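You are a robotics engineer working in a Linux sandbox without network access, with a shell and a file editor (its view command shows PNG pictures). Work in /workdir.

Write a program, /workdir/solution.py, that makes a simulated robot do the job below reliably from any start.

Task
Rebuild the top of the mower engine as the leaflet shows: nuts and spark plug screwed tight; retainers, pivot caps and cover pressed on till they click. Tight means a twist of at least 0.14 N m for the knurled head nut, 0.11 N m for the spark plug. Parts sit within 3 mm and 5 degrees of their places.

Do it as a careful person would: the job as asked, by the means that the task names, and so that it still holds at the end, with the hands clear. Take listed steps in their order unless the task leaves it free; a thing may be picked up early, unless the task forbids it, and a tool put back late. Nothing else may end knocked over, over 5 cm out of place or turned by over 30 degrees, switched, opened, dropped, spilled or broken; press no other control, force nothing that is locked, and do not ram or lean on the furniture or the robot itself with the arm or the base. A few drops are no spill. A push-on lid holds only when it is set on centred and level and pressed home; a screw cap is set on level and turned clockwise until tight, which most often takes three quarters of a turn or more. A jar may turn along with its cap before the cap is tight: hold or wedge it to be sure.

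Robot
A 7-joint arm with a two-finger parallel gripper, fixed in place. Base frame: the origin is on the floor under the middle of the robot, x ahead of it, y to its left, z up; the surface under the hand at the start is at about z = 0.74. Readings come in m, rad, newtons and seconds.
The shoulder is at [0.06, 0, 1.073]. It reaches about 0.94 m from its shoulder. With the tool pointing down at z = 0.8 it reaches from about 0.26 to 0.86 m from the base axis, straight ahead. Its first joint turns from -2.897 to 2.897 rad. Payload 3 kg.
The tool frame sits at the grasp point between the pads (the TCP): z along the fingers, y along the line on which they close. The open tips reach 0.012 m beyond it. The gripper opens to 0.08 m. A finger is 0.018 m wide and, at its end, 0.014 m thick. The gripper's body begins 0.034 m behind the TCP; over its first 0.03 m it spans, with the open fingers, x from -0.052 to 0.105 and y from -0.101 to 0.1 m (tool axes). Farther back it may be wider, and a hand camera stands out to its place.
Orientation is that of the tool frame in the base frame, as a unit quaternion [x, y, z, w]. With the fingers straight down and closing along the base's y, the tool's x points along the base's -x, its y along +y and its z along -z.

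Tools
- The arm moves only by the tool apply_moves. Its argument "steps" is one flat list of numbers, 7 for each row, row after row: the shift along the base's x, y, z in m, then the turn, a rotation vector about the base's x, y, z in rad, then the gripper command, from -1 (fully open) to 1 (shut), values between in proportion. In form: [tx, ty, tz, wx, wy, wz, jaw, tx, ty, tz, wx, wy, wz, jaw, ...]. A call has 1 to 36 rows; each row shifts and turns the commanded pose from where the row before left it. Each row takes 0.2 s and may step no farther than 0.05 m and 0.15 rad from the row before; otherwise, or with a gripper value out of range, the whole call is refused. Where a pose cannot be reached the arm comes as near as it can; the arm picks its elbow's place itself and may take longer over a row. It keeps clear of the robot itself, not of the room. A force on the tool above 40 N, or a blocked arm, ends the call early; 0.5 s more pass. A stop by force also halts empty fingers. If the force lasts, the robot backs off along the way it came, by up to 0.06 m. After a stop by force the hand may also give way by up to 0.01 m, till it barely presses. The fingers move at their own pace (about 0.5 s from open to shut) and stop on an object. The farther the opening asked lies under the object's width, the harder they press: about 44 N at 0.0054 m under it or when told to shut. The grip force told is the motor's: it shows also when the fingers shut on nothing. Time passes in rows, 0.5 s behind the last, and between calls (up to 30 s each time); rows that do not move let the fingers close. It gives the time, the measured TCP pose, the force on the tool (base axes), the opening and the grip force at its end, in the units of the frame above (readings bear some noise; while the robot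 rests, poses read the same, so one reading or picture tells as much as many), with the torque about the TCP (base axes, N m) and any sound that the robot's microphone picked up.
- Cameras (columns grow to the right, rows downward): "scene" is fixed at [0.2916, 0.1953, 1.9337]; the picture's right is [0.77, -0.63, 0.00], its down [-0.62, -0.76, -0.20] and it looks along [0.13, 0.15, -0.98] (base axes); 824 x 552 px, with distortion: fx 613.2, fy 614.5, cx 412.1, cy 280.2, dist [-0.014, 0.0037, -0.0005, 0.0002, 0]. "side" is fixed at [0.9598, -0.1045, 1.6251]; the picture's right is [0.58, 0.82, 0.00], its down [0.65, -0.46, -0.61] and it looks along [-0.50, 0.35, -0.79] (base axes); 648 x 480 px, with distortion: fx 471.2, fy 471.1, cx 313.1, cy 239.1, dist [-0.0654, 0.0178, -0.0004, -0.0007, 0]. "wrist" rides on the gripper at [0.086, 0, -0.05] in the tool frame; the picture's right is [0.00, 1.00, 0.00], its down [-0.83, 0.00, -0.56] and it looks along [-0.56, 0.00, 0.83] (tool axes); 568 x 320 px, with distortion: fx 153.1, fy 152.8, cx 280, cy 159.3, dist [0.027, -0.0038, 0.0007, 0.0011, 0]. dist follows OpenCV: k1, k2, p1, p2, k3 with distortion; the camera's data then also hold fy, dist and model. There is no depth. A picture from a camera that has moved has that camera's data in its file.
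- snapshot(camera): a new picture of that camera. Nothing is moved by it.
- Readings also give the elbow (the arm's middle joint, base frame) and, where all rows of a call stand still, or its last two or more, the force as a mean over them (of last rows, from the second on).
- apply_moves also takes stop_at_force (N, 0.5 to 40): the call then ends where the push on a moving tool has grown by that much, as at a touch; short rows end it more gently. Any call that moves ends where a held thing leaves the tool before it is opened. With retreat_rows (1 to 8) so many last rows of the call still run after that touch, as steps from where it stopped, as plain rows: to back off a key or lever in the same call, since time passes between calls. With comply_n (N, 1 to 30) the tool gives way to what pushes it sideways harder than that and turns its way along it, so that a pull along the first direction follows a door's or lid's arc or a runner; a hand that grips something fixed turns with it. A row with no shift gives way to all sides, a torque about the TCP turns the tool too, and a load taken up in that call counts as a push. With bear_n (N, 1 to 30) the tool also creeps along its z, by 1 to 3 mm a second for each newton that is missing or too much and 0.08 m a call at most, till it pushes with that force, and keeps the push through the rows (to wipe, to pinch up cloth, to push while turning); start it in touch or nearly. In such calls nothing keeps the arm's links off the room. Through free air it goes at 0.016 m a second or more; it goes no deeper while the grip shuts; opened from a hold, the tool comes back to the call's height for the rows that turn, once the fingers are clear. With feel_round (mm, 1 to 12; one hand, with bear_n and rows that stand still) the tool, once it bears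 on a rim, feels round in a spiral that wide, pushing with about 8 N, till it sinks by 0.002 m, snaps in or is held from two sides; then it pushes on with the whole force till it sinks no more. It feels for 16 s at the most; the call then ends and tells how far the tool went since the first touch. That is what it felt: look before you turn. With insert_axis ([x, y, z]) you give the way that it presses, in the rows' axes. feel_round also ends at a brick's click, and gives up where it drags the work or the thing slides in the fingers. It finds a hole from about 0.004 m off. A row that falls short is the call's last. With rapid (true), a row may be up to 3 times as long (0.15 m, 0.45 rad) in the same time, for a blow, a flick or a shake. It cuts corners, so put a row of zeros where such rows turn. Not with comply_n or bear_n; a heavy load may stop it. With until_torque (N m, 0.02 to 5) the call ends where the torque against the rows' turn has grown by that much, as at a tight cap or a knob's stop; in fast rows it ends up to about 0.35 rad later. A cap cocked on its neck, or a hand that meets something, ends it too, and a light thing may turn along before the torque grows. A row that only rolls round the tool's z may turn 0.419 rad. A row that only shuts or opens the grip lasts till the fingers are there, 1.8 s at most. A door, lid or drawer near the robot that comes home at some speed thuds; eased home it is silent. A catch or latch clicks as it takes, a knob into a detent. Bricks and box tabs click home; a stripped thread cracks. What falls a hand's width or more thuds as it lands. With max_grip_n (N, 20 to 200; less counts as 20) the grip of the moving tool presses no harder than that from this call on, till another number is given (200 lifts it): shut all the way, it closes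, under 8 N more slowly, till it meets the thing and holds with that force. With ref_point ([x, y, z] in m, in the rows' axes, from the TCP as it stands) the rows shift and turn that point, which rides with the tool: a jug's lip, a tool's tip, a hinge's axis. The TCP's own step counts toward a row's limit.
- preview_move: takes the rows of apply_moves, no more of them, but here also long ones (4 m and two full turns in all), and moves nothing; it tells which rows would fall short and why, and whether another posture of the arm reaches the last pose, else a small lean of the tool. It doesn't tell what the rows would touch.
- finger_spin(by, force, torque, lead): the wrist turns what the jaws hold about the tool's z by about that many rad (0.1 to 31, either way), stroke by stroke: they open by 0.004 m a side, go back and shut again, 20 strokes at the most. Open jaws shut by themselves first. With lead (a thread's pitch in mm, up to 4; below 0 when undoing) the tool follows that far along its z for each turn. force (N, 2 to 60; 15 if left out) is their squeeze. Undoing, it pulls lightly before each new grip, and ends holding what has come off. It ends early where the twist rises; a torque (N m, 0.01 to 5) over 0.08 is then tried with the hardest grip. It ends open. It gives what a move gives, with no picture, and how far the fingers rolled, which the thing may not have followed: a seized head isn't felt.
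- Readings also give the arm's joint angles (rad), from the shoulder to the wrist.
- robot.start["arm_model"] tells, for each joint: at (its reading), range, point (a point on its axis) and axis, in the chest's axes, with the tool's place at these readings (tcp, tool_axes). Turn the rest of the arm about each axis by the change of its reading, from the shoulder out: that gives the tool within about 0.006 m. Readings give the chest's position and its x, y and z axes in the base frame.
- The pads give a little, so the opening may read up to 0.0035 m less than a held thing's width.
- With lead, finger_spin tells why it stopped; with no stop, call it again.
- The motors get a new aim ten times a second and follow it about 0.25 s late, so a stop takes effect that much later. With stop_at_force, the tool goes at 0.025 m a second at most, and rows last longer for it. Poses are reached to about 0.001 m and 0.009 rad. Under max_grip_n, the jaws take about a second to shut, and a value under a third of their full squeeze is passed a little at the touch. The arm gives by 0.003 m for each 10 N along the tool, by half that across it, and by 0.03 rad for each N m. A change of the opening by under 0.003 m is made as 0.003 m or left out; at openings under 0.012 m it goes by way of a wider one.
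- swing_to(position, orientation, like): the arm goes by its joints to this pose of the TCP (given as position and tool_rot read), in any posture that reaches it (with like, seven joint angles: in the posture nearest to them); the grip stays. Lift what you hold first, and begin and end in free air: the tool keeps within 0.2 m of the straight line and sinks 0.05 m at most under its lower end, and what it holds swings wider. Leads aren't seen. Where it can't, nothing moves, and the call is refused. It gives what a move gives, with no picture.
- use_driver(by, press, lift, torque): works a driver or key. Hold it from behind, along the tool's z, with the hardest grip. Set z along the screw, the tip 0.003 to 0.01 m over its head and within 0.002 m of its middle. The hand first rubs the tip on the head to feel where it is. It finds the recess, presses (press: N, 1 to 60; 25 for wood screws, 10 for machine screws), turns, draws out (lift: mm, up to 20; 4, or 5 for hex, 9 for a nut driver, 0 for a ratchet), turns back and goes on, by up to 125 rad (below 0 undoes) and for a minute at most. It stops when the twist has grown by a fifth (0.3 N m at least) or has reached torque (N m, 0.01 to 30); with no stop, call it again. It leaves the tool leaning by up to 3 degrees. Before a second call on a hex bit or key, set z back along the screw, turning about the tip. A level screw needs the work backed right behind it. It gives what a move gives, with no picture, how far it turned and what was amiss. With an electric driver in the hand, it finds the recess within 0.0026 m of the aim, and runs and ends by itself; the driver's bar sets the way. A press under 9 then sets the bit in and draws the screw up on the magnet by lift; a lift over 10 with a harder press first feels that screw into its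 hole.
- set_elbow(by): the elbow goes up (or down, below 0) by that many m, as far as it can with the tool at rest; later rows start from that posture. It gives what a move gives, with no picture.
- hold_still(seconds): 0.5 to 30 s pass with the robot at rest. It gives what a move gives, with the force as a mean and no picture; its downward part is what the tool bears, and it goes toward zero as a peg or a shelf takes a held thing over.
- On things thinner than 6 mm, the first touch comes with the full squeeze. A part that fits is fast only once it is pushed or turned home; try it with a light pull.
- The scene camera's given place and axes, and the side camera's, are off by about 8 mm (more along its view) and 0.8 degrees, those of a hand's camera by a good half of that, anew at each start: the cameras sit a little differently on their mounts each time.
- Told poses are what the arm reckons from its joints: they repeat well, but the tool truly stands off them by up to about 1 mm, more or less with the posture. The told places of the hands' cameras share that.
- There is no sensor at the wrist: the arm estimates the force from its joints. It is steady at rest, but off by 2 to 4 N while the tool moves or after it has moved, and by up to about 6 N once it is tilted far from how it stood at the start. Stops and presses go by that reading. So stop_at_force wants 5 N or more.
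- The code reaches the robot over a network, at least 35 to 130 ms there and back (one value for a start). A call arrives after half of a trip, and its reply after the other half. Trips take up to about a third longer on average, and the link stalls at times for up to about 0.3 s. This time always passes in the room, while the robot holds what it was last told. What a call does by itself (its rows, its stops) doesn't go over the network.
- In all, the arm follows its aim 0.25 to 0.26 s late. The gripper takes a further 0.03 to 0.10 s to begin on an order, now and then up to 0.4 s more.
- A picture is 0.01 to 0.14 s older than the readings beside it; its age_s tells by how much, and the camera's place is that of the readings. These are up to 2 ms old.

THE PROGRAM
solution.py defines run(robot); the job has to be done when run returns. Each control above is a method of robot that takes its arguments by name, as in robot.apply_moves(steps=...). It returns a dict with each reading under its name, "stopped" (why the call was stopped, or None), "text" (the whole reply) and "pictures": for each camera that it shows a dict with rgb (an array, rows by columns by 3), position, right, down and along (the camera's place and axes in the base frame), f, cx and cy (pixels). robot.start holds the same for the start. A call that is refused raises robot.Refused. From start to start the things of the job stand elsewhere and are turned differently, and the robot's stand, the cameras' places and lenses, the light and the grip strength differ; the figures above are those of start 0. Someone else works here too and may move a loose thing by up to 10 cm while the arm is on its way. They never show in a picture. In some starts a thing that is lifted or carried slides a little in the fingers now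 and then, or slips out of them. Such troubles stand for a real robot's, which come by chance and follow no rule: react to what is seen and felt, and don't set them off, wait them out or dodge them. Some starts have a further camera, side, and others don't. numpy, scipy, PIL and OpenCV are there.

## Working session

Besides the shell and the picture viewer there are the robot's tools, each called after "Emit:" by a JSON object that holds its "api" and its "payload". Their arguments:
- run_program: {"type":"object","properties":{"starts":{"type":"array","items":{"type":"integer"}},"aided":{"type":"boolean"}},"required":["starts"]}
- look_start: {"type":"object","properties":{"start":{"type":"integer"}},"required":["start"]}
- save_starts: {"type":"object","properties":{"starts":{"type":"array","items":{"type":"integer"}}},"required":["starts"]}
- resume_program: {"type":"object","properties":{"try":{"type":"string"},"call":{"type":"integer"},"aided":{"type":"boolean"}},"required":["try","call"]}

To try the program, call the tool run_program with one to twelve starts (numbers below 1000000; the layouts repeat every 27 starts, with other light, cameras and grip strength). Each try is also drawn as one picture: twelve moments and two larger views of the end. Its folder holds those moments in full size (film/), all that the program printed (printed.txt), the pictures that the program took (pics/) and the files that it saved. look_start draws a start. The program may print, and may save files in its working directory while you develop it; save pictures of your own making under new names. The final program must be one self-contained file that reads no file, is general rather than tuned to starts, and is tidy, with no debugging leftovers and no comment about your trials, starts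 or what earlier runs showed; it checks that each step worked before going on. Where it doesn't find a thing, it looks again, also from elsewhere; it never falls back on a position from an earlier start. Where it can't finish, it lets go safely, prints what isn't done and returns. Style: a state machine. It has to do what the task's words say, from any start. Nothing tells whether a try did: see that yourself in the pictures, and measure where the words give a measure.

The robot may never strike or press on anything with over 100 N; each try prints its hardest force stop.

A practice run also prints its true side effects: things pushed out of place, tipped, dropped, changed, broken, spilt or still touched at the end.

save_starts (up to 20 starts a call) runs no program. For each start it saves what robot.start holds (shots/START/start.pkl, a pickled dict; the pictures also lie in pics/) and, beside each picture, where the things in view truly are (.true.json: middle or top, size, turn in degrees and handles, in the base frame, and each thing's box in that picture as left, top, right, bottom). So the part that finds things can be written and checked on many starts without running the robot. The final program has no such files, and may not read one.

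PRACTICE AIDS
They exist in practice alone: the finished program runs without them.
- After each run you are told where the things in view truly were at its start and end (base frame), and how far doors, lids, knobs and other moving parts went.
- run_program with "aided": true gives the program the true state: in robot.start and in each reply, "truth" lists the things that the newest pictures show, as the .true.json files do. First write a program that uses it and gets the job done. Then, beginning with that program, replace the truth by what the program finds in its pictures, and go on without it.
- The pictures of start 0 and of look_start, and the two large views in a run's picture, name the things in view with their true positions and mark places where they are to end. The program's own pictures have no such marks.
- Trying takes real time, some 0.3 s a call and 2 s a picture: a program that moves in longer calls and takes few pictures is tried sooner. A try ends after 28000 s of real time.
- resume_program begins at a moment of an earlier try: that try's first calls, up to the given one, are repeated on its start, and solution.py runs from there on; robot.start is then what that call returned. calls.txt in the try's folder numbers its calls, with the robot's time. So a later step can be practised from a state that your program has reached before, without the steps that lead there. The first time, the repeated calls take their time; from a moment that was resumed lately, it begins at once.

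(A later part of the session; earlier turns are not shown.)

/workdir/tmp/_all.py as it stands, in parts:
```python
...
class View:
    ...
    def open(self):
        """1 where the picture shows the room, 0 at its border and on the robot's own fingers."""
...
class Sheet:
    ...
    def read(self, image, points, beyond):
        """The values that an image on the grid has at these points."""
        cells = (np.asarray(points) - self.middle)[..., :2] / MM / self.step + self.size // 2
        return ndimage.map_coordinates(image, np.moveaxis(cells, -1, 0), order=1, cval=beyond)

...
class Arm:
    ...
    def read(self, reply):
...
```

```bash
cd /workdir; for s in 0 3 10 11 12 14 19 5; do echo == $s; grep -vE "calibrate|deck touch|holder match|slot match|bred" runs/059_start$s/notes.txt | cut -c1-190 | tail -n +1 | head -45; done
```

```text
== 0
[56 v14 t91] slow cpu=14.3 effort=7
[60 v15 t114] == LOCATE gasket cpu=16.7 wall=82.2
[60 v15 t114] == LOCATE gasket cpu=16.7 wall=82.2
[62 v16 t116] sight push rod match=0.95 seen=1.00 share=1.00 moved=2.0
[68 v16 t124] grip push rod gap=4.6 force=44.0 miss=(-0.18,0.00,-0.18) cost=0.00
[74 v16 t135] TRUTH push rod [278. 141. -82.]
[74 v16 t135] TRUTH push rod [342. 131. -92.]
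[74 v16 t135] == LOCATE gasket cpu=17.1 wall=89.7
[82 v18 t154] streak score=0.26
[90 v20 t171] lying rod match=(0.59,0.36,0.39,0.23,0.52,0.31,0.58,0.31,0.62,0.33,0.59,0.39,0.28,0.34,0.25,0.14)
[90 v20 t171] streak score=0.26
[98 v22 t191] lying rod match=(0.11,0.07,0.20,0.16,0.16,0.09,0.14,0.09,0.20,0.19,0.14,0.07,0.32,0.27,0.18,0.10)
[98 v22 t191] streak score=0.26
[106 v24 t213] lying rod match=(0.15,0.14,0.21,0.12,0.22,0.18,0.23,0.15,0.19,0.13,0.18,0.16,0.12,0.08,0.15,0.16)
[106 v24 t213] streak score=0.20
[114 v26 t231] lying rod match=(0.44,0.38,0.59,0.47,0.34,0.64,0.33,0.64,0.55,0.57,0.45,0.45,0.64,0.49,0.57,0.35)
[114 v26 t231] TROUBLE the push rod is not where it was
[115 v26 t235] == LOCATE gasket cpu=22.6 wall=122.8
[119 v27 t246] sight push rod match=0.96 seen=1.00 share=1.00 moved=2.7
[123 v27 t252] grip push rod gap=5.0 force=44.0 miss=(-0.05,0.00,-0.03) cost=5.0
[127 v27 t258] !! {'heard': 'thud'}
[129 v27 t264] TRUTH push rod [276. 141. -82.]
[129 v27 t264] TRUTH push rod [ 258.  -32. -157.]
[129 v27 t264] == LOCATE gasket cpu=23.1 wall=130.9
[137 v29 t282] streak score=0.41
[145 v31 t300] lying rod match=(0.55,0.57,0.27,0.22,0.61,0.59,0.64,0.59,0.62,0.51,0.47,0.53,0.40,0.63,0.25,0.30)
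[145 v31 t300] streak score=0.41
[153 v33 t323] lying rod match=(0.14,0.17,0.19,0.18,0.26,0.24,0.24,0.21,0.23,0.19,0.21,0.20,0.21,0.10,0.21,0.16)
[153 v33 t323] streak score=0.31
[161 v35 t343] lying rod match=(0.15,0.12,0.20,0.09,0.17,0.16,0.22,0.17,0.20,0.16,0.13,0.15,0.21,0.16,0.20,0.11)
[161 v35 t343] streak score=0.30
[169 v37 t363] lying rod match=(0.19,0.18,0.25,0.15,0.39,0.38,0.32,0.24,0.40,0.32,0.37,0.22,0.36,0.31,0.51,0.26)
[169 v37 t363] TROUBLE the push rod is not where it was
[170 v37 t366] == LOCATE gasket cpu=28.7 wall=159.1
== 3
[60 v14 t96] slow cpu=13.7 effort=7
[64 v15 t118] == LOCATE gasket cpu=16.2 wall=81.8
[64 v15 t118] == LOCATE gasket cpu=16.2 wall=81.8
[66 v16 t121] sight push rod match=1.00 seen=1.00 share=1.00 moved=0.23
[72 v16 t129] grip push rod gap=4.8 force=42.8 miss=(-0.19,0.00,0.25) cost=0.00
[78 v16 t140] TRUTH push rod [259.  61. -92.]
[78 v16 t140] TRUTH push rod [308.  62. -92.]
[78 v16 t140] == LOCATE gasket cpu=16.6 wall=89.5
[86 v18 t158] search push rod moved=8.9 at=(262.0,55.7,-155.6) tilt=0.00
[86 v18 t158] FOUND False
[86 v18 t158] == LOCATE gasket cpu=17.1 wall=95.2
[88 v19 t160] sight push rod match=1.00 seen=1.00 share=1.00 moved=1.23
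[94 v19 t168] grip push rod gap=4.8 force=42.8 miss=(-0.37,0.00,-0.19) cost=0.00
[98 v19 t175] !! {'heard': 'thud'}
[99 v19 t178] !! {'heard': 'thud'}
[100 v19 t181] TRUTH push rod [257.  61. -92.]
[100 v19 t181] TRUTH push rod [ 290.  -33. -157.]
[100 v19 t181] == LOCATE gasket cpu=17.5 wall=102.9
[108 v21 t198] streak score=0.34
[116 v23 t217] lying rod match=(0.76,0.84,0.28,0.26,0.75,0.88,0.62,0.85,0.58,0.87,0.34,0.34,0.45,0.25,0.50,0.44)
[116 v23 t217] search push rod moved=152.2 at=(289.2,-34.7,-160.0) tilt=0.00
[116 v23 t217] FOUND True
[116 v23 t217] == LOCATE gasket cpu=20.1 wall=116.4
[120 v24 t226] sight push rod match=0.63 seen=1.00 share=0.34 moved=2.6
[126 v26 t235] streak score=0.45
[134 v28 t254] lying rod match=(0.72,0.79,0.28,0.28,0.58,0.77,0.51,0.82,0.60,0.66,0.51,0.57,0.25,0.31,0.50,0.46)
[134 v28 t254] search push rod moved=0.34 at=(289.2,-34.4,-160.0) tilt=0.00
[138 v29 t263] sight push rod match=0.64 seen=1.00 share=0.39 moved=1.70
[144 v29 t272] grip push rod gap=4.4 force=43.2 miss=(-0.65,0.00,1.30) cost=0
[152 v31 t287] rod tip match=1.00 seen=1.00 shift=(0.00,-0.32,0.34)
[156 v31 t294] peck shift=(0.00,0.00,0.00) above=16.3 force=(-2.0,-0.30,1.60)
[160 v31 t299] peck shift=(2.5,0.00,0.00) above=18.2 force=(-2.8,-1.60,3.6)
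[162 v31 t302] peck shift=(1.25,2.2,0.00) above=17.5 force=(-2.8,-1.20,1.30)
[166 v31 t307] peck shift=(-1.25,2.2,0.00) above=18.0 force=(-1.80,-1.60,2.4)
[180 v33 t336] search push rod moved=7.4 at=(302.0,68.5,-155.3) tilt=0.00
[180 v33 t336] TIPUP True
[180 v33 t336] == LOCATE gasket cpu=24.2 wall=155.2
== 10
[52 v12 t85] drift planned=(0.21,0.02,0.00,2.0,0.00,1.68,0.00) got=(-0.12,0.02,0.33,2.0,-0.01,1.67,0.01)
[57 v14 t90] slow cpu=13.3 effort=7
[61 v15 t110] == LOCATE gasket cpu=15.8 wall=70.5
[61 v15 t110] == LOCATE gasket cpu=15.8 wall=70.6
[63 v16 t113] sight push rod match=0.97 seen=1.00 share=1.00 moved=0.63
[69 v16 t122] grip push rod gap=4.8 force=44.0 miss=(0.07,-0.00,-0.03) cost=0.00
[75 v16 t132] TRUTH push rod [250.  47. -84.]
[75 v16 t132] TRUTH push rod [319.  63. -91.]
[75 v16 t132] == LOCATE gasket cpu=16.2 wall=79.5
[83 v18 t150] streak score=0.33
[89 v20 t163] lying rod match=(0.41,0.42,0.46,0.44,0.50,0.53,0.54,0.36,0.38,0.35,0.46,0.41,0.46,0.52,0.42,0.34)
[89 v20 t163] streak score=0.28
[97 v22 t184] lying rod match=(0.18,0.12,0.18,0.14,0.21,0.23,0.19,0.17,0.18,0.22,0.19,0.14,0.26,0.19,0.18,0.16)
[97 v22 t184] streak score=0.24
[105 v24 t203] lying rod match=(0.49,0.35,0.46,0.39,0.44,0.49,0.43,0.49,0.45,0.35,0.31,0.35,0.35,0.22,0.49,0.44)
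[105 v24 t203] streak score=0.24
[113 v26 t224] lying rod match=(0.56,0.33,0.24,0.20,0.56,0.44,0.40,0.53,0.39,0.42,0.32,0.26,0.29,0.33,0.29,0.26)
[113 v26 t224] TROUBLE the push rod is not where it was
[114 v26 t228] == LOCATE gasket cpu=22.1 wall=114.8
[118 v27 t238] sight push rod match=0.97 seen=1.00 share=1.00 moved=6.1
[122 v27 t244] grip push rod gap=4.8 force=44.9 miss=(0.22,-0.00,-0.48) cost=0.00
[126 v27 t251] !! {'heard': 'thud, thud'}
[127 v27 t253] !! {'heard': 'thud'}
[128 v27 t256] TRUTH push rod [269.  67. -91.]
[128 v27 t256] TRUTH push rod [ 234. -113. -156.]
[128 v27 t256] == LOCATE gasket cpu=22.6 wall=123.9
[136 v29 t273] search push rod moved=44.9 at=(274.1,71.7,-155.6) tilt=0.00
[136 v29 t273] FOUND False
[136 v29 t273] == LOCATE gasket cpu=23.0 wall=129.2
== 11
[60 v14 t99] slow cpu=13.8 effort=7
[64 v15 t122] == LOCATE gasket cpu=16.2 wall=84.3
[64 v15 t122] relocate rocker at=(-23.3,149.3,-160.0)
[68 v16 t132] search rocker moved=0.56 at=(-22.8,149.1,-160.0) tilt=0.00
[68 v16 t132] course goal=(253.2,60.8,-160.0) effort=76.0
[68 v16 t132] slow cpu=7.5 effort=72
[72 v17 t146] sight push rod match=0.92 seen=1.00 share=1.00 moved=1.09
[77 v17 t153] grip push rod gap=4.8 force=32.9 miss=(-0.03,-0.00,0.15) cost=10.0
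[80 v18 t156] rod tip match=0.95 seen=1.00 shift=(2.5,-1.87,0.91)
[93 v19 t181] pushed stopped=0 lean=5.2 way=(0.99,0.11,0.00) match=0.85 seen=1.00 at=(-1.84,151.4) moved=(21.0,2.3,0.00) turned=-1.42 want=0.00
[100 v20 t194] pushed stopped=0 lean=5.0 way=(1.00,0.08,0.00) match=0.82 seen=1.00 at=(19.2,153.1) moved=(21.1,1.77,0.00) turned=0.24 want=0.00
[111 v21 t212] pushed stopped=0 lean=5.0 way=(0.91,0.42,0.00) match=0.84 seen=1.00 at=(39.4,155.8) moved=(20.2,2.7,0.00) turned=-4.1 want=-8.7
[121 v22 t229] pushed stopped=0 lean=0.24 way=(0.93,0.36,0.00) match=0.84 seen=1.00 at=(59.1,156.6) moved=(19.7,0.79,0.00) turned=-4.7 want=-8.7
[122 v22 t233] drift planned=(0.69,0.99,-0.00,1.05,-0.31,0.89,-2.2) got=(0.82,1.00,-0.23,1.05,-0.08,0.87,-2.3)
[128 v23 t243] pushed stopped=0 lean=0.20 way=(0.28,-0.96,0.00) match=1.00 seen=0.74 at=(58.3,137.7) moved=(-0.87,-18.9,0.00) turned=-8.4 want=-6.8
[138 v24 t264] pushed stopped=0 lean=5.0 way=(0.98,-0.21,0.00) match=0.97 seen=1.00 at=(79.9,132.3) moved=(21.7,-5.5,0.00) turned=-0.85 want=0.00
[147 v25 t279] pushed stopped=0 lean=5.1 way=(0.97,-0.23,0.00) match=0.89 seen=1.00 at=(100.5,126.6) moved=(20.5,-5.6,0.00) turned=-1.71 want=0.00
[154 v26 t293] pushed stopped=0 lean=5.0 way=(1.00,0.09,0.00) match=0.92 seen=1.00 at=(120.5,122.0) moved=(20.1,-4.6,0.00) turned=-3.8 want=-8.7
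[161 v27 t306] pushed stopped=0 lean=5.0 way=(1.00,0.02,0.00) match=0.85 seen=1.00 at=(139.6,116.2) moved=(19.1,-5.8,0.00) turned=-2.1 want=-8.7
[169 v28 t322] pushed stopped=0 lean=0.12 way=(-0.01,-1.00,0.00) match=1.00 seen=0.82 at=(134.2,100.3) moved=(-5.5,-15.9,0.00) turned=-36.7 want=-6.8
[170 v28 t326] swing refused a=(0.63,0.28,-0.06,1.48,-0.21,1.12,-2.4) b=(0.43,0.50,0.00,1.10,0.34,1.55,1.53)
[179 v29 t347] pushed stopped=0 lean=0.11 way=(0.98,0.22,0.00) match=0.97 seen=0.95 at=(141.8,105.8) moved=(7.6,5.5,0.00) turned=18.9 want=28.1
[188 v30 t362] pushed stopped=0 lean=0.14 way=(0.78,-0.62,0.00) match=0.95 seen=0.59 at=(155.2,94.9) moved=(13.4,-10.9,0.00) turned=0.97 want=0.00
[195 v31 t376] pushed stopped=0 lean=0.40 way=(0.79,-0.61,0.00) match=1.00 seen=0.56 at=(170.5,83.2) moved=(15.3,-11.7,0.00) turned=0.06 want=0.00
[203 v33 t395] rod tip match=0.75 seen=1.00 shift=(8.0,-0.81,2.8)
[205 v33 t399] peck shift=(0.00,0.00,0.00) above=18.5 force=(1.00,0.30,-0.40)
[207 v33 t402] peck shift=(2.5,0.00,0.00) above=18.5 force=(1.60,-0.40,0.80)
[209 v33 t405] peck shift=(1.25,2.2,0.00) above=18.6 force=(0.60,0.20,-0.10)
[213 v33 t410] peck shift=(-1.25,2.2,0.00) above=18.7 force=(1.00,-0.10,-0.70)
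[217 v33 t416] peck shift=(-2.5,0.00,0.00) above=18.7 force=(1.50,0.20,-0.10)
[221 v33 t421] peck shift=(-1.25,-2.2,0.00) above=18.5 force=(1.90,0.10,-1.00)
[224 v33 t425] peck shift=(1.25,-2.2,0.00) above=18.5 force=(1.40,0.50,-0.80)
[228 v33 t430] peck shift=(5.0,0.00,0.00) above=18.4 force=(0.70,0.00,-0.30)
[231 v33 t434] peck shift=(4.0,2.9,0.00) above=18.5 force=(1.10,0.40,-0.60)
[235 v33 t440] peck shift=(1.55,4.8,0.00) above=18.4 force=(0.20,0.50,-0.40)
[237 v33 t442] peck shift=(-1.55,4.8,0.00) above=18.6 force=(0.90,-0.30,-0.70)
[241 v33 t447] peck shift=(-4.0,2.9,0.00) above=18.5 force=(0.40,-0.50,-0.50)
[244 v33 t451] peck shift=(-5.0,0.00,0.00) above=18.4 force=(1.10,-0.40,-0.80)
[246 v33 t454] peck shift=(-4.0,-2.9,0.00) above=18.3 force=(1.40,-0.30,-1.00)
[250 v33 t459] peck shift=(-1.55,-4.8,0.00) above=18.4 force=(2.0,0.60,-0.80)
[254 v33 t464] peck shift=(1.55,-4.8,0.00) above=18.2 force=(-0.20,-0.20,-0.70)
[257 v33 t468] peck shift=(4.0,-2.9,0.00) above=18.4 force=(1.80,0.40,-0.20)
[259 v33 t471] peck shift=(7.5,0.00,0.00) above=18.4 force=(1.00,0.90,-0.40)
[262 v33 t475] peck shift=(6.8,3.3,0.00) above=18.1 force=(0.70,-0.10,0.60)
[266 v33 t481] peck shift=(4.7,5.9,0.00) above=18.3 force=(1.00,0.20,0.00)
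== 12
[60 v14 t100] slow cpu=13.6 effort=7
[64 v15 t123] == LOCATE gasket cpu=16.0 wall=83.8
[64 v15 t123] relocate spark plug at=(340.9,171.6,-150.0)
[68 v16 t133] search spark plug moved=2.1 at=(304.9,164.2,-160.0) tilt=0.00
[68 v16 t133] course goal=(231.7,26.8,-160.0) effort=98.5
[68 v16 t133] slow cpu=8.2 effort=99
[72 v17 t149] sight push rod match=1.00 seen=1.00 share=1.00 moved=0.92
[79 v17 t159] grip push rod gap=5.0 force=31.2 miss=(0.37,0.00,0.49) cost=25.0
[82 v18 t162] rod tip match=1.00 seen=1.00 shift=(-3.3,-0.39,-1.21)
[91 v19 t181] pushed stopped=0 lean=9.8 way=(-0.99,-0.17,0.00) match=0.80 seen=0.35 at=(300.0,155.6) moved=(-4.9,-8.6,0.00) turned=-4.2 want=0.00
[92 v19 t186] swing refused a=(-0.29,0.20,-0.11,1.66,-0.31,0.87,-2.2) b=(-0.44,0.65,-0.00,0.81,0.00,1.77,-0.00)
[100 v21 t202] rod tip match=0.84 seen=1.00 shift=(6.9,0.08,2.6)
[102 v21 t206] peck shift=(0.00,0.00,0.00) above=18.2 force=(0.70,-0.30,-0.60)
[105 v21 t210] peck shift=(2.5,0.00,0.00) above=18.4 force=(0.10,0.90,0.30)
[109 v21 t216] peck shift=(1.25,2.2,0.00) above=18.4 force=(-0.30,-1.10,1.00)
[113 v21 t221] peck shift=(-1.25,2.2,0.00) above=18.7 force=(0.40,-0.30,0.30)
[117 v21 t226] peck shift=(-2.5,0.00,0.00) above=18.3 force=(-0.10,0.30,-0.90)
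[119 v21 t228] peck shift=(-1.25,-2.2,0.00) above=18.7 force=(0.10,0.70,-1.20)
[123 v21 t234] peck shift=(1.25,-2.2,0.00) above=18.6 force=(0.40,-0.10,1.10)
[127 v21 t241] TROUBLE the spark plug cannot be reached
[128 v21 t247] == LOCATE gasket cpu=30.2 wall=142.2
== 14
[65 v15 t104] slow cpu=13.3 effort=7
[69 v16 t125] == LOCATE gasket cpu=16.1 wall=84.6
[69 v16 t125] == LOCATE gasket cpu=16.1 wall=84.6
[71 v17 t128] sight push rod match=0.97 seen=1.00 share=1.00 moved=3.6
[76 v17 t135] grip push rod gap=5.0 force=35.1 miss=(0.11,0.00,0.01) cost=0.00
[82 v17 t146] TRUTH push rod [319.  21. -92.]
[82 v17 t146] TRUTH push rod [376.  15. -92.]
[82 v17 t146] == LOCATE gasket cpu=16.5 wall=91.5
[90 v19 t164] search push rod moved=12.4 at=(314.6,20.0,-155.3) tilt=0.00
[90 v19 t164] FOUND False
[90 v19 t164] == LOCATE gasket cpu=16.9 wall=96.4
[92 v20 t166] sight push rod match=0.98 seen=1.00 share=1.00 moved=0.83
[96 v20 t172] grip push rod gap=4.8 force=34.8 miss=(-0.01,0.00,0.03) cost=0.00
[100 v20 t179] !! {'heard': 'thud, thud'}
[102 v20 t184] TRUTH push rod [319.  21. -92.]
[102 v20 t184] TRUTH push rod [ 427.   -2. -141.]
[102 v20 t184] == LOCATE gasket cpu=17.3 wall=103.9
[110 v22 t202] streak score=0.34
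[118 v24 t224] lying rod match=(0.18,0.12,0.15,0.10,0.07,0.10,0.12,0.06,0.17,0.12,0.08,0.10,0.19,0.21,0.18,0.16)
[118 v24 t224] streak score=0.27
[124 v26 t236] lying rod match=(0.48,0.39,0.32,0.27,0.43,0.45,0.43,0.31,0.46,0.56,0.33,0.31,0.42,0.52,0.32,0.24)
[124 v26 t236] streak score=0.24
[132 v28 t256] lying rod match=(0.23,0.16,0.22,0.15,0.21,0.26,0.20,0.21,0.20,0.14,0.24,0.16,0.15,0.09,0.28,0.16)
[132 v28 t256] streak score=0.20
[140 v30 t276] lying rod match=(0.25,0.20,0.26,0.18,0.33,0.22,0.25,0.28,0.33,0.31,0.33,0.26,0.34,0.27,0.28,0.25)
[140 v30 t276] TROUBLE the push rod is not where it was
[141 v30 t280] == LOCATE gasket cpu=22.8 wall=134.5
== 19
[37 v8 t64] drift planned=(-1.14,0.05,-0.00,2.3,0.00,0.23,-3.1) got=(-0.84,0.06,-0.30,2.3,0.04,0.23,-3.2)
[58 v14 t98] slow cpu=13.9 effort=7
[62 v15 t120] == LOCATE gasket cpu=16.5 wall=83.4
[62 v15 t120] == LOCATE gasket cpu=16.5 wall=83.4
[64 v16 t123] sight push rod match=1.00 seen=1.00 share=1.00 moved=0.31
[70 v16 t131] grip push rod gap=4.9 force=32.8 miss=(0.13,0.00,-0.05) cost=0.00
[76 v16 t142] TRUTH push rod [283. 177. -92.]
[76 v16 t142] TRUTH push rod [332. 177. -92.]
[76 v16 t142] == LOCATE gasket cpu=16.9 wall=91.3
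[84 v18 t160] search push rod moved=6.4 at=(287.9,174.8,-155.5) tilt=0.00
[84 v18 t160] FOUND False
[84 v18 t160] == LOCATE gasket cpu=17.3 wall=96.9
[86 v19 t162] sight push rod match=0.97 seen=1.00 share=1.00 moved=0.29
[92 v19 t170] grip push rod gap=4.9 force=32.9 miss=(-0.41,0.00,-0.06) cost=0.00
[96 v19 t177] !! {'heard': 'thud'}
[98 v19 t182] TRUTH push rod [283. 177. -92.]
[98 v19 t182] TRUTH push rod [ 281.   39. -157.]
[98 v19 t182] == LOCATE gasket cpu=17.7 wall=103.9
[106 v21 t200] streak score=0.35
[114 v23 t219] lying rod match=(0.73,0.91,0.41,0.42,0.72,0.91,0.70,0.91,0.56,0.75,0.52,0.64,0.55,0.66,0.39,0.37)
[114 v23 t219] search push rod moved=142.4 at=(281.3,38.6,-160.0) tilt=0.00
[114 v23 t219] FOUND True
[114 v23 t219] == LOCATE gasket cpu=20.3 wall=117.0
[118 v24 t228] sight push rod match=0.72 seen=1.00 share=0.37 moved=1.89
[126 v24 t239] grip push rod gap=4.6 force=33.0 miss=(0.67,-0.00,0.60) cost=9
[131 v25 t247] swing refused a=(-1.24,0.56,-0.01,1.22,0.01,1.45,-0.00) b=(-1.46,0.19,-0.00,1.98,2.0,0.98,0.83)
[134 v25 t254] !! {'stopped': 'stopped in row 4: the held thing left the tool; the commanded pose is now the measured one', 'heard': 'thud', 'stopped in row 4': 'the held thing left the tool
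[134 v25 t254] TROUBLE the arm was stopped on its way
[135 v25 t255] !! {'heard': 'thud'}
[136 v25 t258] == LOCATE gasket cpu=20.9 wall=129.7
== 5
[56 v14 t94] slow cpu=13.9 effort=7
[96 v24 t184] slow cpu=16.1 effort=7
[100 v25 t209] == LOCATE gasket cpu=33.6 wall=122.5
[100 v25 t209] == LOCATE gasket cpu=33.6 wall=122.5
[102 v26 t212] sight push rod match=0.90 seen=1.00 share=1.00 moved=0.29
[106 v26 t218] grip push rod gap=4.9 force=31.0 miss=(0.33,-0.00,-0.07) cost=0.00
[112 v26 t229] TRUTH push rod [ 374.   10. -133.]
[112 v26 t229] TRUTH push rod [371.  23. -92.]
[112 v26 t229] == LOCATE gasket cpu=34.0 wall=129.4
[120 v28 t247] streak score=0.37
[128 v30 t268] lying rod match=(0.32,0.22,0.51,0.53,0.47,0.42,0.43,0.40,0.35,0.29,0.43,0.30,0.32,0.23,0.39,0.26)
[128 v30 t268] streak score=0.25
[136 v32 t289] lying rod match=(0.33,0.28,0.27,0.18,0.33,0.31,0.31,0.31,0.28,0.27,0.43,0.34,0.29,0.26,0.37,0.34)
[136 v32 t289] streak score=0.24
[144 v34 t310] lying rod match=(0.28,0.28,0.36,0.30,0.35,0.33,0.35,0.24,0.30,0.18,0.40,0.34,0.38,0.35,0.37,0.30)
[144 v34 t310] streak score=0.17
[152 v36 t331] lying rod match=(0.31,0.24,0.31,0.19,0.25,0.28,0.26,0.15,0.32,0.27,0.29,0.24,0.27,0.21,0.30,0.24)
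[152 v36 t331] TROUBLE the push rod is not where it was
[153 v36 t335] == LOCATE gasket cpu=39.4 wall=157.2
[155 v37 t336] sight push rod match=0.94 seen=1.00 share=1.00 moved=10.6
[157 v38 t338] sight push rod match=0.96 seen=1.00 share=1.00 moved=0.39
[161 v38 t344] grip push rod gap=5.0 force=30.6 miss=(-0.28,-0.00,0.08) cost=5.0
[165 v38 t351] !! {'heard': 'thud'}
[167 v38 t357] TRUTH push rod [ 379.    8. -133.]
[167 v38 t357] TRUTH push rod [ 323. -136. -157.]
[167 v38 t357] == LOCATE gasket cpu=40.2 wall=164.1
[175 v40 t375] streak score=0.41
[183 v42 t395] lying rod match=(0.72,0.73,0.42,0.41,0.59,0.65,0.61,0.73,0.56,0.52,0.46,0.29,0.56,0.51,0.57,0.25)
[183 v42 t395] search push rod moved=132.3 at=(323.2,-135.9,-160.0) tilt=0.00
[183 v42 t395] FOUND True
[183 v42 t395] == LOCATE gasket cpu=42.9 wall=174.2
[187 v43 t404] sight push rod match=0.68 seen=1.00 share=0.01 moved=0.84
[193 v43 t413] grip push rod gap=4.7 force=30.6 miss=(0.14,0.00,1.10) cost=0
[200 v44 t426] swing refused a=(-0.56,0.56,-0.04,1.22,0.01,1.45,-0.02) b=(-0.49,0.12,-0.00,2.0,-2.4,0.71,-0.64)
[204 v45 t436] rod tip match=0.69 seen=0.68 shift=(0.00,0.48,-2.1)
[218 v47 t465] search push rod moved=3.2 at=(320.9,30.6,-155.1) tilt=0.00
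[218 v47 t465] TIPUP True
[218 v47 t465] == LOCATE gasket cpu=43.9 wall=193.2
```

```bash
cd /workdir; for f in runs/0[45]*/notes.txt; do grep -n -B3 "left the tool" $f | grep -E "grip|left the tool" | sed -E 's/\{.stopped.: .stopped in (row [0-9]+).*/DROP \1/' | cut -c1-70 | tr '\n' '|' | sed "s#^#$f #" | grep DROP | cut -c1-420; done; sed -n 1,60p dev/devkit.py
```

```text
runs/045_start0/notes.txt 52-[306 v39 t549] grip retainer gap=18.2 force=43.7 miss=(-0.10,0.00,-|53:[307 v39 t551] !! DROP row 6|
runs/046_start0/notes.txt 10-[51 v14 t100] grip cover gap=17.2 force=44.0 miss=(-0.15,0.00,0.34)|11:[52 v14 t102] !! DROP row 5|
runs/047_start0/notes.txt 53:[165 v28 t325] !! DROP row 3|
runs/049_start0/notes.txt 24:[93 v19 t166] !! DROP row 6|
runs/051_start0/notes.txt 43-[138 v23 t242] grip retainer gap=18.2 force=43.9 miss=(0.00,-0.00,0|44:[139 v23 t243] !! DROP row 4|
runs/051_start1/notes.txt 13-[73 v15 t140] grip cover gap=66.9 force=34.8 miss=(-0.18,-0.00,0.20|14:[74 v15 t141] !! DROP row 4|
runs/051_start7/notes.txt 350-[1147 v79 t1920] grip cover gap=66.8 force=33.5 miss=(-0.21,-0.00,|352:[1149 v79 t1923] !! DROP row 6|
runs/052_start10/notes.txt 38-[118 v24 t202] grip head gap=59.8 force=44.1 miss=(0.62,-0.00,-2.3)|39:[119 v24 t204] !! DROP row 5|57-[144 v28 t242] grip head gap=59.8 force=44.2 miss=(0.10,-0.00,-0.90|58:[146 v28 t246] !! DROP row 5|
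runs/052_start13/notes.txt 10-[59 v15 t114] grip head gap=59.9 force=36.6 miss=(-0.35,-0.00,-0.40|11:[61 v15 t119] !! DROP row 9|17-[73 v16 t140] grip rocker gap=65.2 force=36.0 miss=(0.25,-0.00,-0.2|18:[75 v16 t144] !! DROP row 11|
runs/052_start18/notes.txt 186-[944 v40 t1492] grip nut gap=16.1 force=36.4 miss=(0.11,-0.00,-0.4|187:[945 v40 t1493] !! DROP row 6|
runs/054_start10/notes.txt 33-[133 v23 t233] grip head gap=59.8 force=43.5 miss=(-0.07,0.00,0.40)|34:[134 v23 t235] !! DROP row 6|
runs/054_start13/notes.txt 64-[229 v33 t420] grip nut gap=16.2 force=35.9 miss=(0.13,0.00,0.30) c|66:[231 v33 t424] !! DROP row 8|102-[386 v40 t678] grip nut gap=16.8 force=35.9 miss=(-0.09,0.00,-0.10|104:[389 v40 t686] !! {'stopped': 'the held thing left the tool; the c|114-[410 v44 t722] grip nut gap=16.2 force=36.3 miss=(-0.23,0.00,-0.70|115:[411 v44 t724] !! DROP row 5|308-[1113 v83 t1899] grip retainer gap=19.0 
runs/055_start17/notes.txt 49-[186 v39 t380] grip head gap=59.8 force=36.4 miss=(0.09,-0.00,0.20)|50:[187 v39 t382] !! DROP row 4|108-[447 v50 t834] grip nut gap=16.1 force=35.8 miss=(0.23,-0.00,-0.30|109:[448 v50 t835] !! DROP row 5|
runs/055_start18/notes.txt 92-[362 v36 t641] grip nut gap=16.1 force=36.5 miss=(0.01,-0.00,0.50) |94:[364 v36 t646] !! DROP row 11|175-[661 v48 t1115] grip nut gap=16.8 force=36.0 miss=(-0.32,-0.00,-0.|177:[664 v48 t1123] !! {'stopped': 'the held thing left the tool; the |274-[1003 v73 t1685] grip spring gap=18.3 force=36.1 miss=(0.07,0.00,-|275:[1004 v73 t1686] !! DROP row 4|
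runs/055_start21/notes.txt 10-[58 v15 t112] grip rocker gap=15.1 force=39.7 miss=(-0.11,0.00,-0.4|11:[60 v15 t117] !! DROP row 11|40:[128 v25 t245] !! DROP row 7|
runs/055_start22/notes.txt 51-[158 v28 t306] grip nut gap=16.7 force=35.3 miss=(-0.30,-0.00,0.20)|53:[161 v28 t312] !! {'stopped': 'the held thing left the tool; the co|137-[568 v42 t986] grip nut gap=16.2 force=35.1 miss=(0.07,-0.00,-0.20|138:[569 v42 t987] !! DROP row 6|155-[610 v50 t1062] grip nut gap=16.2 force=34.7 miss=(0.09,0.00,0.00)|156:[611 v50 t1063] !! DROP row 5|308-[1047 v85 t1808] grip rocker gap=15.3 
runs/055_start4/notes.txt 289-[1050 v92 t1769] grip rocker gap=15.3 force=39.9 miss=(-0.10,-0.00|291:[1052 v92 t1773] !! DROP row 7|
runs/056_start16/notes.txt 230-[931 v66 t1653] grip rocker gap=15.4 force=35.5 miss=(0.79,-0.00,0|231:[932 v66 t1654] !! DROP row 6|296-[1068 v87 t1916] grip cover gap=67.0 force=35.7 miss=(-0.13,0.00,0|297:[1069 v87 t1917] !! DROP row 5|
runs/059_start19/notes.txt 35-[126 v24 t239] grip push rod gap=4.6 force=33.0 miss=(0.67,-0.00,0.|38:[134 v25 t254] !! DROP row 4|
import signal,pickle,os,glob,io,time,traceback,numpy as np,enum,sys
G=None; R=None; LOG=None
def fmt(v):
    if isinstance(v,(bool,np.bool_)): return str(int(v))
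    if isinstance(v,np.ndarray): return '('+','.join(fmt(x) for x in v.ravel())+')'
    if isinstance(v,(float,np.floating)): return ('%.2f'%v if abs(v)<2 else '%.1f'%v)
    return str(v)
def note(*a,**k):
    line=' '.join([str(x) for x in a]+[f'{n}={fmt(v)}' for n,v in k.items()])
    if LOG: LOG.write(f'[{R.n} v{R.count-1} t{R.last["time"]:.0f}] '+line+'\n'); LOG.flush()
    else: print(line)
def lookup(name): return G[name]
def member(cls,name): return G[cls][name]
def stepn(k): return G['STEPS'][k]
def robot(): return R
def kindn(name,tilt=0): return next(v for v in list(G.values())+list(G["FALLEN"]) if isinstance(v,G["Kind"]) and v.name==name and (round(v.rest.tilt,1) if v.righted else 0)==tilt)
def none(): return None
class P(pickle.Pickler):
    def reducer_override(s,o):
        if isinstance(o,type) and G.get(o.__name__) is o: return lookup,(o.__name__,)
        if isinstance(o,enum.Enum): return member,(type(o).__name__,o.name)
        if isinstance(o,G["Kind"]): return kindn,(o.name,round(o.rest.tilt,1) if o.righted else 0)
        if isinstance(o,G['Step']): return stepn,(G['STEPS'].index(o),)
        if isinstance(o,Rec): return robot,()
        if isinstance(o,G['View']): return none,()
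        if isinstance(o,G['Sheet']):
            import copy; d={k:v for k,v in o.__dict__.items() if k in('middle','step','size')}
            return sheet,(d,)
        if isinstance(o,G['Table']): return table,({k:(np.float16(v) if k=='inland' else v) for k,v in o.__dict__.items()},)
        return NotImplemented
def sheet(d):
    s=object.__new__(G['Sheet']); s.__dict__.update(d); s.points=s.point(*np.indices((s.size,s.size))); return s
def table(d):
    s=object.__new__(G['Table']); s.__dict__.update(d); s.inland=np.float64(s.inland); return s
def key(r): return '%.1f_%.4f_%.4f'%(r['time'],r['position'][0],r['position'][2])
def checkpoint(job):
    if R is None: return
    os.makedirs('ck',exist_ok=True)
    with open('ck/%04d_%s.pkl'%(R.n,job.state.name),'wb') as f: P(f).dump(job)
    note('==',job.state.name,job.steps[0].kind.name if job.steps else '',cpu=time.process_time()-R.cpu0,wall=time.time()-R.t0)
class Rec:
    def __init__(s,robot):
        s.r=robot; s.start=robot.start; s.Refused=robot.Refused; s.last={k:v for k,v in robot.start.items() if k!='pictures'}; s.n=0
        s.f=open('views.pkl','wb'); s.count=0; s.c=open('trace.txt','w'); s.t0=time.time(); s.cpu0=time.process_time(); s.job=None; s.cpu1=s.cpu0
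    def __getattr__(s,name):
        f=getattr(s.r,name)
        def call(**kw):
            cpu=time.process_time()-s.cpu1
            if cpu>6: note('slow',cpu=cpu,effort=s.job and s.job.chain.effort)
            signal.setitimer(signal.ITIMER_VIRTUAL,200)
            out=f(**kw); s.n+=1; s.cpu1=time.process_time()
            if name=='snapshot':
                j=s.job; fr=sys._getframe(); tag=[]
                while fr: tag.append(fr.f_code.co_name); fr=fr.f_back
                ctx=j and dict(mount=j.arm.mount,deck=j.deck and (j.deck.p,j.deck.R),load=j.load and (j.load.kind.name,j.load.pose.p,j.load.pose.R),step=len(j.steps),
                    things=[(t.kind.name,t.pose.p,t.pose.R,t in j.mounted) for t in j.things])
                pickle.dump((' '.join(tag[2:6]),dict(s.last,truth=out.get('truth'),call=s.n,ctx=ctx),dict(out['pictures'][kw['camera']])),s.f); s.f.flush(); s.count+=1
            else:
                s.last={k:v for k,v in out.items() if k not in('pictures','truth')}
                x={k:v for k,v in s.last.items() if k not in KNOWN and v is not None}
```

```bash
cd /workdir; python - <<'EOF'
import glob,re,collections
lift=collections.Counter(); drop=collections.Counter()
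for f in sorted(glob.glob('runs/05[2-6]*/notes.txt')):
    L=open(f).read().split('\n'); txt='\n'.join(L)
    if 'left the tool' not in txt: continue
    last=None; out=[]
    for l in L:
        m=re.match(r'\[(\d+) v\d+ t(\d+)\] grip ([a-z ]+) gap',l)
        if m: last=(m[3],int(m[2])); lift[m[3]]+=1
        m=re.match(r'\[(\d+) v\d+ t(\d+)\] !! .*left the tool',l)
        if m and last: out.append((last[0],int(m[2])-last[1])); drop[last[0]]+=1
    print(f.split('/')[1],out)
print(lift); print(drop)
EOF
sed -n 215,240p runs/055_start21/trace.txt | cut -c1-220 | head -5; sed -n 30,45p runs/055_start21/notes.txt | cut -c1-200
```

```text
052_start10 [('head', 2), ('head', 4)]
052_start13 [('head', 5), ('rocker', 4)]
052_start18 [('nut', 1)]
054_start10 [('head', 2)]
054_start13 [('nut', 4), ('nut', 8), ('nut', 2), ('retainer', 2)]
055_start17 [('head', 2), ('nut', 1)]
055_start18 [('nut', 5), ('nut', 8), ('spring', 1)]
055_start21 [('rocker', 5), ('rocker', 84)]
055_start22 [('nut', 6), ('nut', 1), ('nut', 1), ('rocker', 5), ('pivot cap', 3)]
055_start4 [('rocker', 4)]
056_start16 [('rocker', 1), ('cover', 1)]
056_start25 [('head', 8)]
Counter({'nut': 63, 'rocker': 32, 'head': 24, 'retainer': 23, 'pivot cap': 23, 'spring': 22, 'spark plug': 16, 'push rod': 14, 'cover': 11})
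Counter({'nut': 10, 'head': 6, 'rocker': 6, 'retainer': 1, 'spring': 1, 'pivot cap': 1, 'cover': 1})
270 apply_moves n7  t566.6 p[0.3591, 0.6149, 0.7877] F[-0.3, -2.1, 1.6] T[0.41, -0.2, 0.18] g0.0792 0.0 q[1.323, 1.15, -0.138, 0.988, -0.33, 1.499, 0.883] 
271 apply_moves n13 {'stop_at_force': 7} t569.8 p[0.3689, 0.5956, 0.7873] F[-2.5, 1.1, 5.3] T[0.47, 0.02, 0.0] g0.0792 0.1 q[1.309, 1.07, -0.141, 1.141, -0.342, 1.415, 0.888] 
272 apply_moves n24  t575.1 p[0.3895, 0.5545, 0.8647] F[1.3, -0.9, 0.1] T[0.12, 0.03, -0.08] g0.0792 0.1 q[1.293, 0.82, -0.162, 1.393, -0.379, 1.401, 0.85] 
274 apply_moves n25  t580.9 p[0.359, 0.6149, 0.7875] F[-0.3, -1.8, 1.9] T[0.4, -0.11, 0.02] g0.0792 0.1 q[1.318, 1.15, -0.129, 0.988, -0.337, 1.497, 0.885] 
275 apply_moves n13 {'stop_at_force': 20} t584.1 p[0.3474, 0.6387, 0.8223] F[0.0, -2.0, -0.1] T[0.36, -0.04, -0.05] g0.0792 0.1 q[1.333, 1.22, -0.127, 0.766, -0.325, 1.653, 0.853] 
[111 v23 t212] measure gasket match=0.85 seen=1.00 at=(2.9,1.26,-0.56) turn=(0.37,-0.54,0.23)
[111 v23 t212] measure gasket's stand match=0.69 seen=0.49 at=(0.12,-1.17,0.00) turn=(0.00,0.00,-1.39)
[111 v23 t212] offset left=(-4.6,-2.0,0.00) yaw=1.68
[114 v23 t217] gasket touch above=0.10
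[118 v24 t222] measure gasket match=0.86 seen=1.00 at=(-0.82,-0.19,0.61) turn=(-0.48,0.59,0.06)
[118 v24 t222] measure gasket's stand match=0.67 seen=0.59 at=(0.03,-0.35,0.00) turn=(0.00,0.00,0.77)
[118 v24 t222] offset left=(0.10,-0.93,0.00) yaw=0.97
[125 v25 t240] leaning slant=0.00 match=0.70 seen=0.97 edge=(-0.05,38.4,6.9) turn=(-0.05,48.3,0.13) foot=(42.1,10.2,-9.2)
[127 v25 t244] pinch gap=1.10
[127 v25 t244] held tcp=(-59.0,10.0,-0.75)
[128 v25 t245] !! {'stopped': 'stopped in row 7: the held thing left the tool; the commanded pose is now the measured one', 'stopped in row 7': 'the held thing left the tool; the commanded pose is now
[128 v25 t245] TROUBLE the arm was stopped on its way 
[128 v25 t245] == RECOVER gasket cpu=23.1 wall=170.7
[134 v26 t260] search gasket moved=59.1
[134 v26 t260] == PREPARE gasket cpu=23.5 wall=174.6
[134 v26 t260] == FETCH gasket cpu=23.7 wall=174.8
```

```bash
cd /workdir; cat src/ik_gasket.py
```

```text
# ------------------------------------------------------------------------------------------------
# Taking the gasket. It is wider than the jaws and lies on two rails, so it is tipped up with one
# finger, its far edge caught behind the far rail, until it can be pinched by its faces.
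# ------------------------------------------------------------------------------------------------

SCOOP = 52 * DEG        # how steeply the fingers point down when they scoop
SLANTS = np.array([0, 15]) * DEG
CLEAR = -34.5           # the shift on its stand at which the gasket can be tipped up
RAIL_GAP = 56.0         # of the fingers when they come at a rail, one of them pushing the gasket


def scooping(stand, lean, slant, gap=80.0):
    """The tool that has the gasket's near edge on its lower pad when the gasket leans this much.

    slant swings the wrist toward the robot.
    """
    R = (stand.R @ turn([np.sin(lean), 0, np.cos(lean)], slant) @ turn([0, 1, 0], SCOOP - 90 * DEG)
         @ pointing(90 * DEG))
    edge = stand(30 - 119 * np.cos(lean), 10 - 8 * np.sign(slant), 119 * np.sin(lean) - 8.3)
    pad = [9 * np.sign(slant), -np.sign(R[2, 1]) * gap / 2, 0]
    return Pose(edge - R @ pad * MM, R)


def scoop_path(stand, slant):
    """The way of the open hand down beside the gasket, under its edge and up."""
    path = [scooping(stand, lean * DEG, slant) for lean in (6.7, *range(8, 54, 2))]
    beside = path[0].shifted(stand.R @ [-22, 0, 1.6] * MM)
    return [beside.raised(45), beside] + path


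def scooped(slant):
    """The gasket as it comes to lie in the hand."""
    leaning = at(30, 0, -8.3, turn([0, 1, 0], SCOOP)) @ at(-59, 0, 0.75)
    return Thing(GASKET, scooping(at(), SCOOP, slant, 0).inverse() @ leaning)


def slide_path(way, hold, lead=28):
    """The way of the hand down before the stand, onto a rail's end and on with the stand."""
    before = way[0].moved(y=-lead) @ hold
    return [before.raised(50), before] + [pose @ hold for pose in way]


class Scooper(Bench):
    def __init__(self, robot):
        super().__init__(robot)
        self.slants = SLANTS    # those from which the gasket can be mounted
        self.scenes = [self.arm.overview()]     # pictures of the room's camera
        self.stand_moves = []   # (way, hold) for each time that the stand has been slid

    def start_of(self, path, gap, planner=None):
        """The Spot from which the hand can run along a path at the gasket's stand, or None.

        With a planner of its own it is asked ahead of time, and leaves the arm some reach to spare.
        """
        bend, planner = (0.9, planner) if planner else (0.68, self.planner)
        but = self.all_of(GASKET) + self.all_of(STAND)
        return planner.first(path[:1], gap, suits=lambda pose, joints: joints[3] > bend and planner.passes(
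            pose, joints, path[1:], gap, but) is not None)

    def plan_scoop(self, stand):
        """(way, hold, slant): how to slide the stand, if at all, so that the scoop can be made."""
        planner = Planner(self.chain, self.level, self.fixed)
        solids = solids_of(thing for thing in self.fixed if thing is not stand)
        for slant in self.slants:
            if self.start_of(scoop_path(stand.pose, slant), 80, planner):
                return [], None, slant
        for slant, angle, pull, aside in itertools.product(self.slants, range(0, 100, 20), (50, 90), (0, 30, -30)):
            there = stand.pose.moved(aside, -pull)
            way = [stand.pose] + [there.spun(a * DEG, there(0, 10)) for a in range(0, angle + 1, 10)]
            rim = np.array([pose.points(slab(-60, 60, -40, 91, -10, 0, 10)) for pose in way[1:]])
            if room(solids, rim, np.zeros(1)).min() < 8 or not self.start_of(scoop_path(way[-1], slant), 80, planner):
                continue
            for x, pitch in itertools.product((-35, 35), (0, 12)):
                hold = at(x, -38, -11.3, pointing(90 * DEG, pitch * DEG)) @ at(z=-12)
                if self.start_of(slide_path(way, hold), RAIL_GAP, planner):
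                    return way, hold, slant
        raise Trouble("the gasket cannot be scooped up")

    def scoop_room(self, stand, way, hold, slant):
        """(centres, radii) of balls that cover what the hand, the arm and the gasket will sweep."""
        sweeps = self.sweep(scoop_path((way or [stand.pose])[-1], slant), 80)
        if way:
            rim = lattice(np.linspace(-55, 55, 5), np.linspace(-45, 85, 6), (-8,), 12)
            sweeps += [(np.array([pose.points(rim[:, :3]) for pose in way]), rim[:, 3]),
                       *self.sweep(slide_path(way, hold), RAIL_GAP)]
        return sweeps

    def slide_stand(self, way, hold, lead=28):
        """Takes the stand by the near end of a rail and slides it over the table."""
        arm, (stand,) = self.arm, self.all_of(STAND)
        path = slide_path(way, hold, lead)
        spot = self.start_of(path, RAIL_GAP)
        if spot is None:
            raise Trouble("there is no room to slide the gasket's stand")
        self.travel(spot, RAIL_GAP)
        arm.settle(path[1].raised(16))
        if arm.touch(path[1], 8, 5) or arm.touch(way[0].moved(y=2) @ hold, 10):
            raise Trouble("the fingers met something on their way to the gasket's stand")
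        arm.glide(path[2])
        arm.grip(arm.SHUT)
        note("rail", gap=arm.gap)
        if not 6 < arm.gap < 13:
            raise Trouble("the fingers did not close on the stand's rail")
        if not arm.follow(path[3:], 8):
            raise Trouble("the gasket's stand met something")
        stand.pose = way[-1]
        arm.grip(24)
        arm.glide(way[-1].moved(y=-5) @ hold, way[-1].moved(y=-5, z=50) @ hold, step=15)

    def return_stand(self):
        while self.stand_moves:
            way, hold = self.stand_moves.pop()
            self.slide_stand([self.all_of(STAND)[0].pose] + way[-2::-1], at(y=10) @ hold, 0)

    def measure_gasket(self, gasket, stand):
        """Looks how the gasket lies on its stand, and where that stands."""
        azimuth = self.chain.azimuth(stand.pose.p)
        view = self.view_from(
            [Pose(stand.pose(-15, 10, 85), pointing(stand.pose.yaw + 90 * DEG))]
            + [Pose(stand.pose(-15, 10, 95) - back * MM * heading(azimuth), pointing(azimuth)) for back in (0, 30, 60)])
        if view is None:
            raise Trouble("the gasket is out of reach")
        if stand.pose is gasket.pose:
            seen = self.sight(gasket)
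            if not seen:
                self.search(gasket)
            stand.pose = gasket.pose
            return seen
        for thing, freedom in ((gasket, FREE), (stand, FLAT)):
            level = Pose.flat(*thing.pose.p[:2], stand.pose.p[2], thing.pose.yaw)
            poses = [level.moved(x, y, 0, yaw * DEG) for x in np.arange(-21, 22, 1.5)
                     for y in np.arange(-12, 13, 2) for yaw in range(-9, 10, 3)]
            rows = thing.kind.drawing(thing.pose.local(view.camera.p))
            found = fit([view], thing.kind.drawing, poses[np.argmax(contrast(view, poses, rows, thing.kind.colour))], freedom)
            note("measure", thing.kind.name, match=found.match, seen=found.seen, at=thing.pose.local(found.pose.p), turn=rotvec(thing.pose.R.T @ found.pose.R) / DEG)
            if found.match > 0.5:
                thing.pose = found.pose
            elif thing is gasket:
                self.search(gasket)
                return False
            view = view.without(gasket.solids)
            view.paint(view.open, gasket.pose.points(ring(0, 0, 0, 31.5)), 1.0)
        return True

    def shift_gasket(self, gasket, stand):
        """Works the gasket along its stand till its far edge is just clear of the far rail."""
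        for _ in range(8):
            if self.measure_gasket(gasket, stand):
                askew = min(40 * abs(wrap(gasket.pose.yaw - stand.pose.yaw)), 2)
                left = np.array([CLEAR - askew, 0, 0]) - stand.pose.local(gasket.pose.p) * [1, 1, 0]
                note("offset", left=left, yaw=wrap(gasket.pose.yaw - stand.pose.yaw) / DEG)
                if -3 < left[0] < 3.5 - askew and abs(left[1]) < 7:
                    return
                if left[0] < 3.5 - askew or not self.push_gasket(gasket, stand, left):
                    self.drag_gasket(gasket, stand, left)
        raise Trouble("the gasket does not slide on its stand")

    def drag_gasket(self, gasket, stand, left):
        """Strokes the gasket with the finger tips; it follows them part of the way."""
        arm, stroke = self.arm, stand.pose.R @ (1.2 * left * min(1, 42 / np.linalg.norm(left))) * MM
        for yaw in (90, 60, 120, 30, 150, 0, 180):
            end = Pose(stand.pose(-30, 10, 12), pointing(stand.pose.yaw + yaw * DEG))
            start = end.shifted(-stroke)
            spot = self.start_of([start.raised(30), start, end], arm.SHUT)
            if spot:
                break
        else:
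            raise Trouble("the gasket is out of reach")
        self.travel(spot, arm.SHUT)
        arm.settle(start.raised(9))
        if not arm.touch(start.raised(-4), 5):
            raise Trouble("the fingers did not find the gasket")
        note("gasket touch", above=self.above(end))
        arm.follow([arm.aim.raised(-0.8), end.raised(self.above(end) - 0.8)], 3)
        gasket.pose = gasket.pose.shifted(0.7 * stroke)
        arm.glide(arm.aim.raised(15))

    def push_gasket(self, gasket, stand, left):
        """Pushes the gasket back by its near edge with the side of a finger, if that can be reached."""
        arm = self.arm
        end = Pose(stand.pose(CLEAR - 60 - 14.5, 10 - left[1], -2), pointing(stand.pose.yaw + 90 * DEG))
        start = end.shifted(stand.pose.R @ [-left[0] - 8, 0, 0] * MM)
        spot = self.start_of([start.raised(40), start, end], arm.SHUT)
        if spot is None:
            return False
        self.travel(spot, arm.SHUT)
        arm.settle(start.raised(8))
        if arm.touch(start, 6):
            end = end.raised(self.above(end) + 0.5)
        arm.glide(end, step=4)
        gasket.pose = gasket.pose.shifted(stand.pose.R @ [left[0], 0, 0] * MM)
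        arm.glide(arm.aim.shifted(stand.pose.R @ [-5, 0, 0] * MM), start.raised(40))
        return True

    def take_gasket(self, gasket):
        arm, (stand,) = self.arm, self.all_of(STAND)
        self.shift_gasket(gasket, stand)
        middle = stand.pose.moved(0, stand.pose.local(gasket.pose.p)[1])
        for slant in self.slants:
            path = scoop_path(middle, slant)
            spot = self.start_of(path, 80)
            if spot:
                break
        else:
            raise Trouble("there is no room to scoop the gasket up")
        self.travel(spot, 80)
        arm.settle(path[1], 10)
        if arm.touch(path[2], 7) or not arm.send([(pose, 80.0) for pose in path[3:] + path[-1:]]):
            raise Trouble("the finger did not get under the gasket")
        view = arm.look()
        found = max((fit([view], gasket_drawing, middle @ at(x, 0, -8.3, turn([0, 1, 0], lean * DEG)) @ at(-60, 0, 1.5),
                         FREE, (5, 4, 3, 2, 1.5, 1.5)) for x, lean in ((30, 53), (33, 52), (36, 51), (39, 49), (42, 48), (46, 47))),
                    key=lambda found: found.match)
        seen = arm.pose.inverse() @ found.pose
        note("leaning", slant=slant / DEG, match=found.match, seen=found.seen, edge=seen(-60, 10) / MM, turn=rotvec(middle.R.T @ found.pose.R) / DEG, foot=middle.local(found.pose(60, 10)))
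        if found.match < 0.5:
            arm.send([(pose, 80.0) for pose in path[:0:-1]])
            raise Trouble("the gasket did not tip up")
        inward = unit(seen.R[:, 0] * [1, 0, 1])
        deeper = np.clip(seen(-60, 10) @ inward + 1 * MM, 0, 14 * MM) * inward
        arm.send([(scooping(middle, SCOOP, slant, gap) @ Pose(deeper), gap) for gap in range(72, 0, -8)])
        arm.grip(arm.SHUT)
        note("pinch", gap=arm.gap)
        if arm.gap < 0.15:
            raise Trouble("the fingers did not close on the gasket")
        straighten = turn(np.cross(seen.R[:, 2], [0, np.sign(seen.R[1, 2]), 0]), 1)
        pose = Pose(seen(-60, 10) * [1, 0, 1] - deeper, straighten @ seen.R).moved(60, -10, 0.75)
        note("held", tcp=pose.local(np.zeros(3)))
        self.loose.remove(gasket)
        self.hold(GASKET, Grasp(pose.inverse(), pose.inverse(), 1.5, 10), pose)
        arm.glide(arm.aim.raised(40), step=10)
        self.scenes = [*self.scenes, arm.overview()]

    def measure_held_gasket(self):
        """The hand's camera sees the held gasket edge on, so the room's camera measures it."""
        view, hand = self.arm.overview(), self.arm.pose
        aimed = max((aim_at_deck(scene, self.deck) for scene in self.scenes), key=lambda found: found.match)
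        view.mount, pose = aimed.mount, hand @ self.load.pose
        poses = [pose.moved(x, y).spun(angle * DEG, hand.p) for x in np.arange(-4.5, 10, 1.5)
                 for y in np.arange(-4.5, 5, 1.5) for angle in range(-12, 13)]
        rows = gasket_drawing(pose.local(view.camera.p))
        found = fit([view], gasket_drawing, poses[np.argmax(contrast(view, poses, rows, GASKET.colour))],
                    (0.003, 0.003, 0.0003, 0, 0, 0.03), (2, 1.5, 1.5))
        note("held gasket", aimed=aimed.match, match=found.match, at=pose.local(found.pose.p), turn=wrap(found.pose.yaw - pose.yaw) / DEG, steep=unit(view.camera.p - pose.p)[2])
        if aimed.match > 0.65 and found.match > 0.65 and unit(view.camera.p - pose.p)[2] > 0.45:
            self.load.pose = hand.inverse() @ found.pose
```

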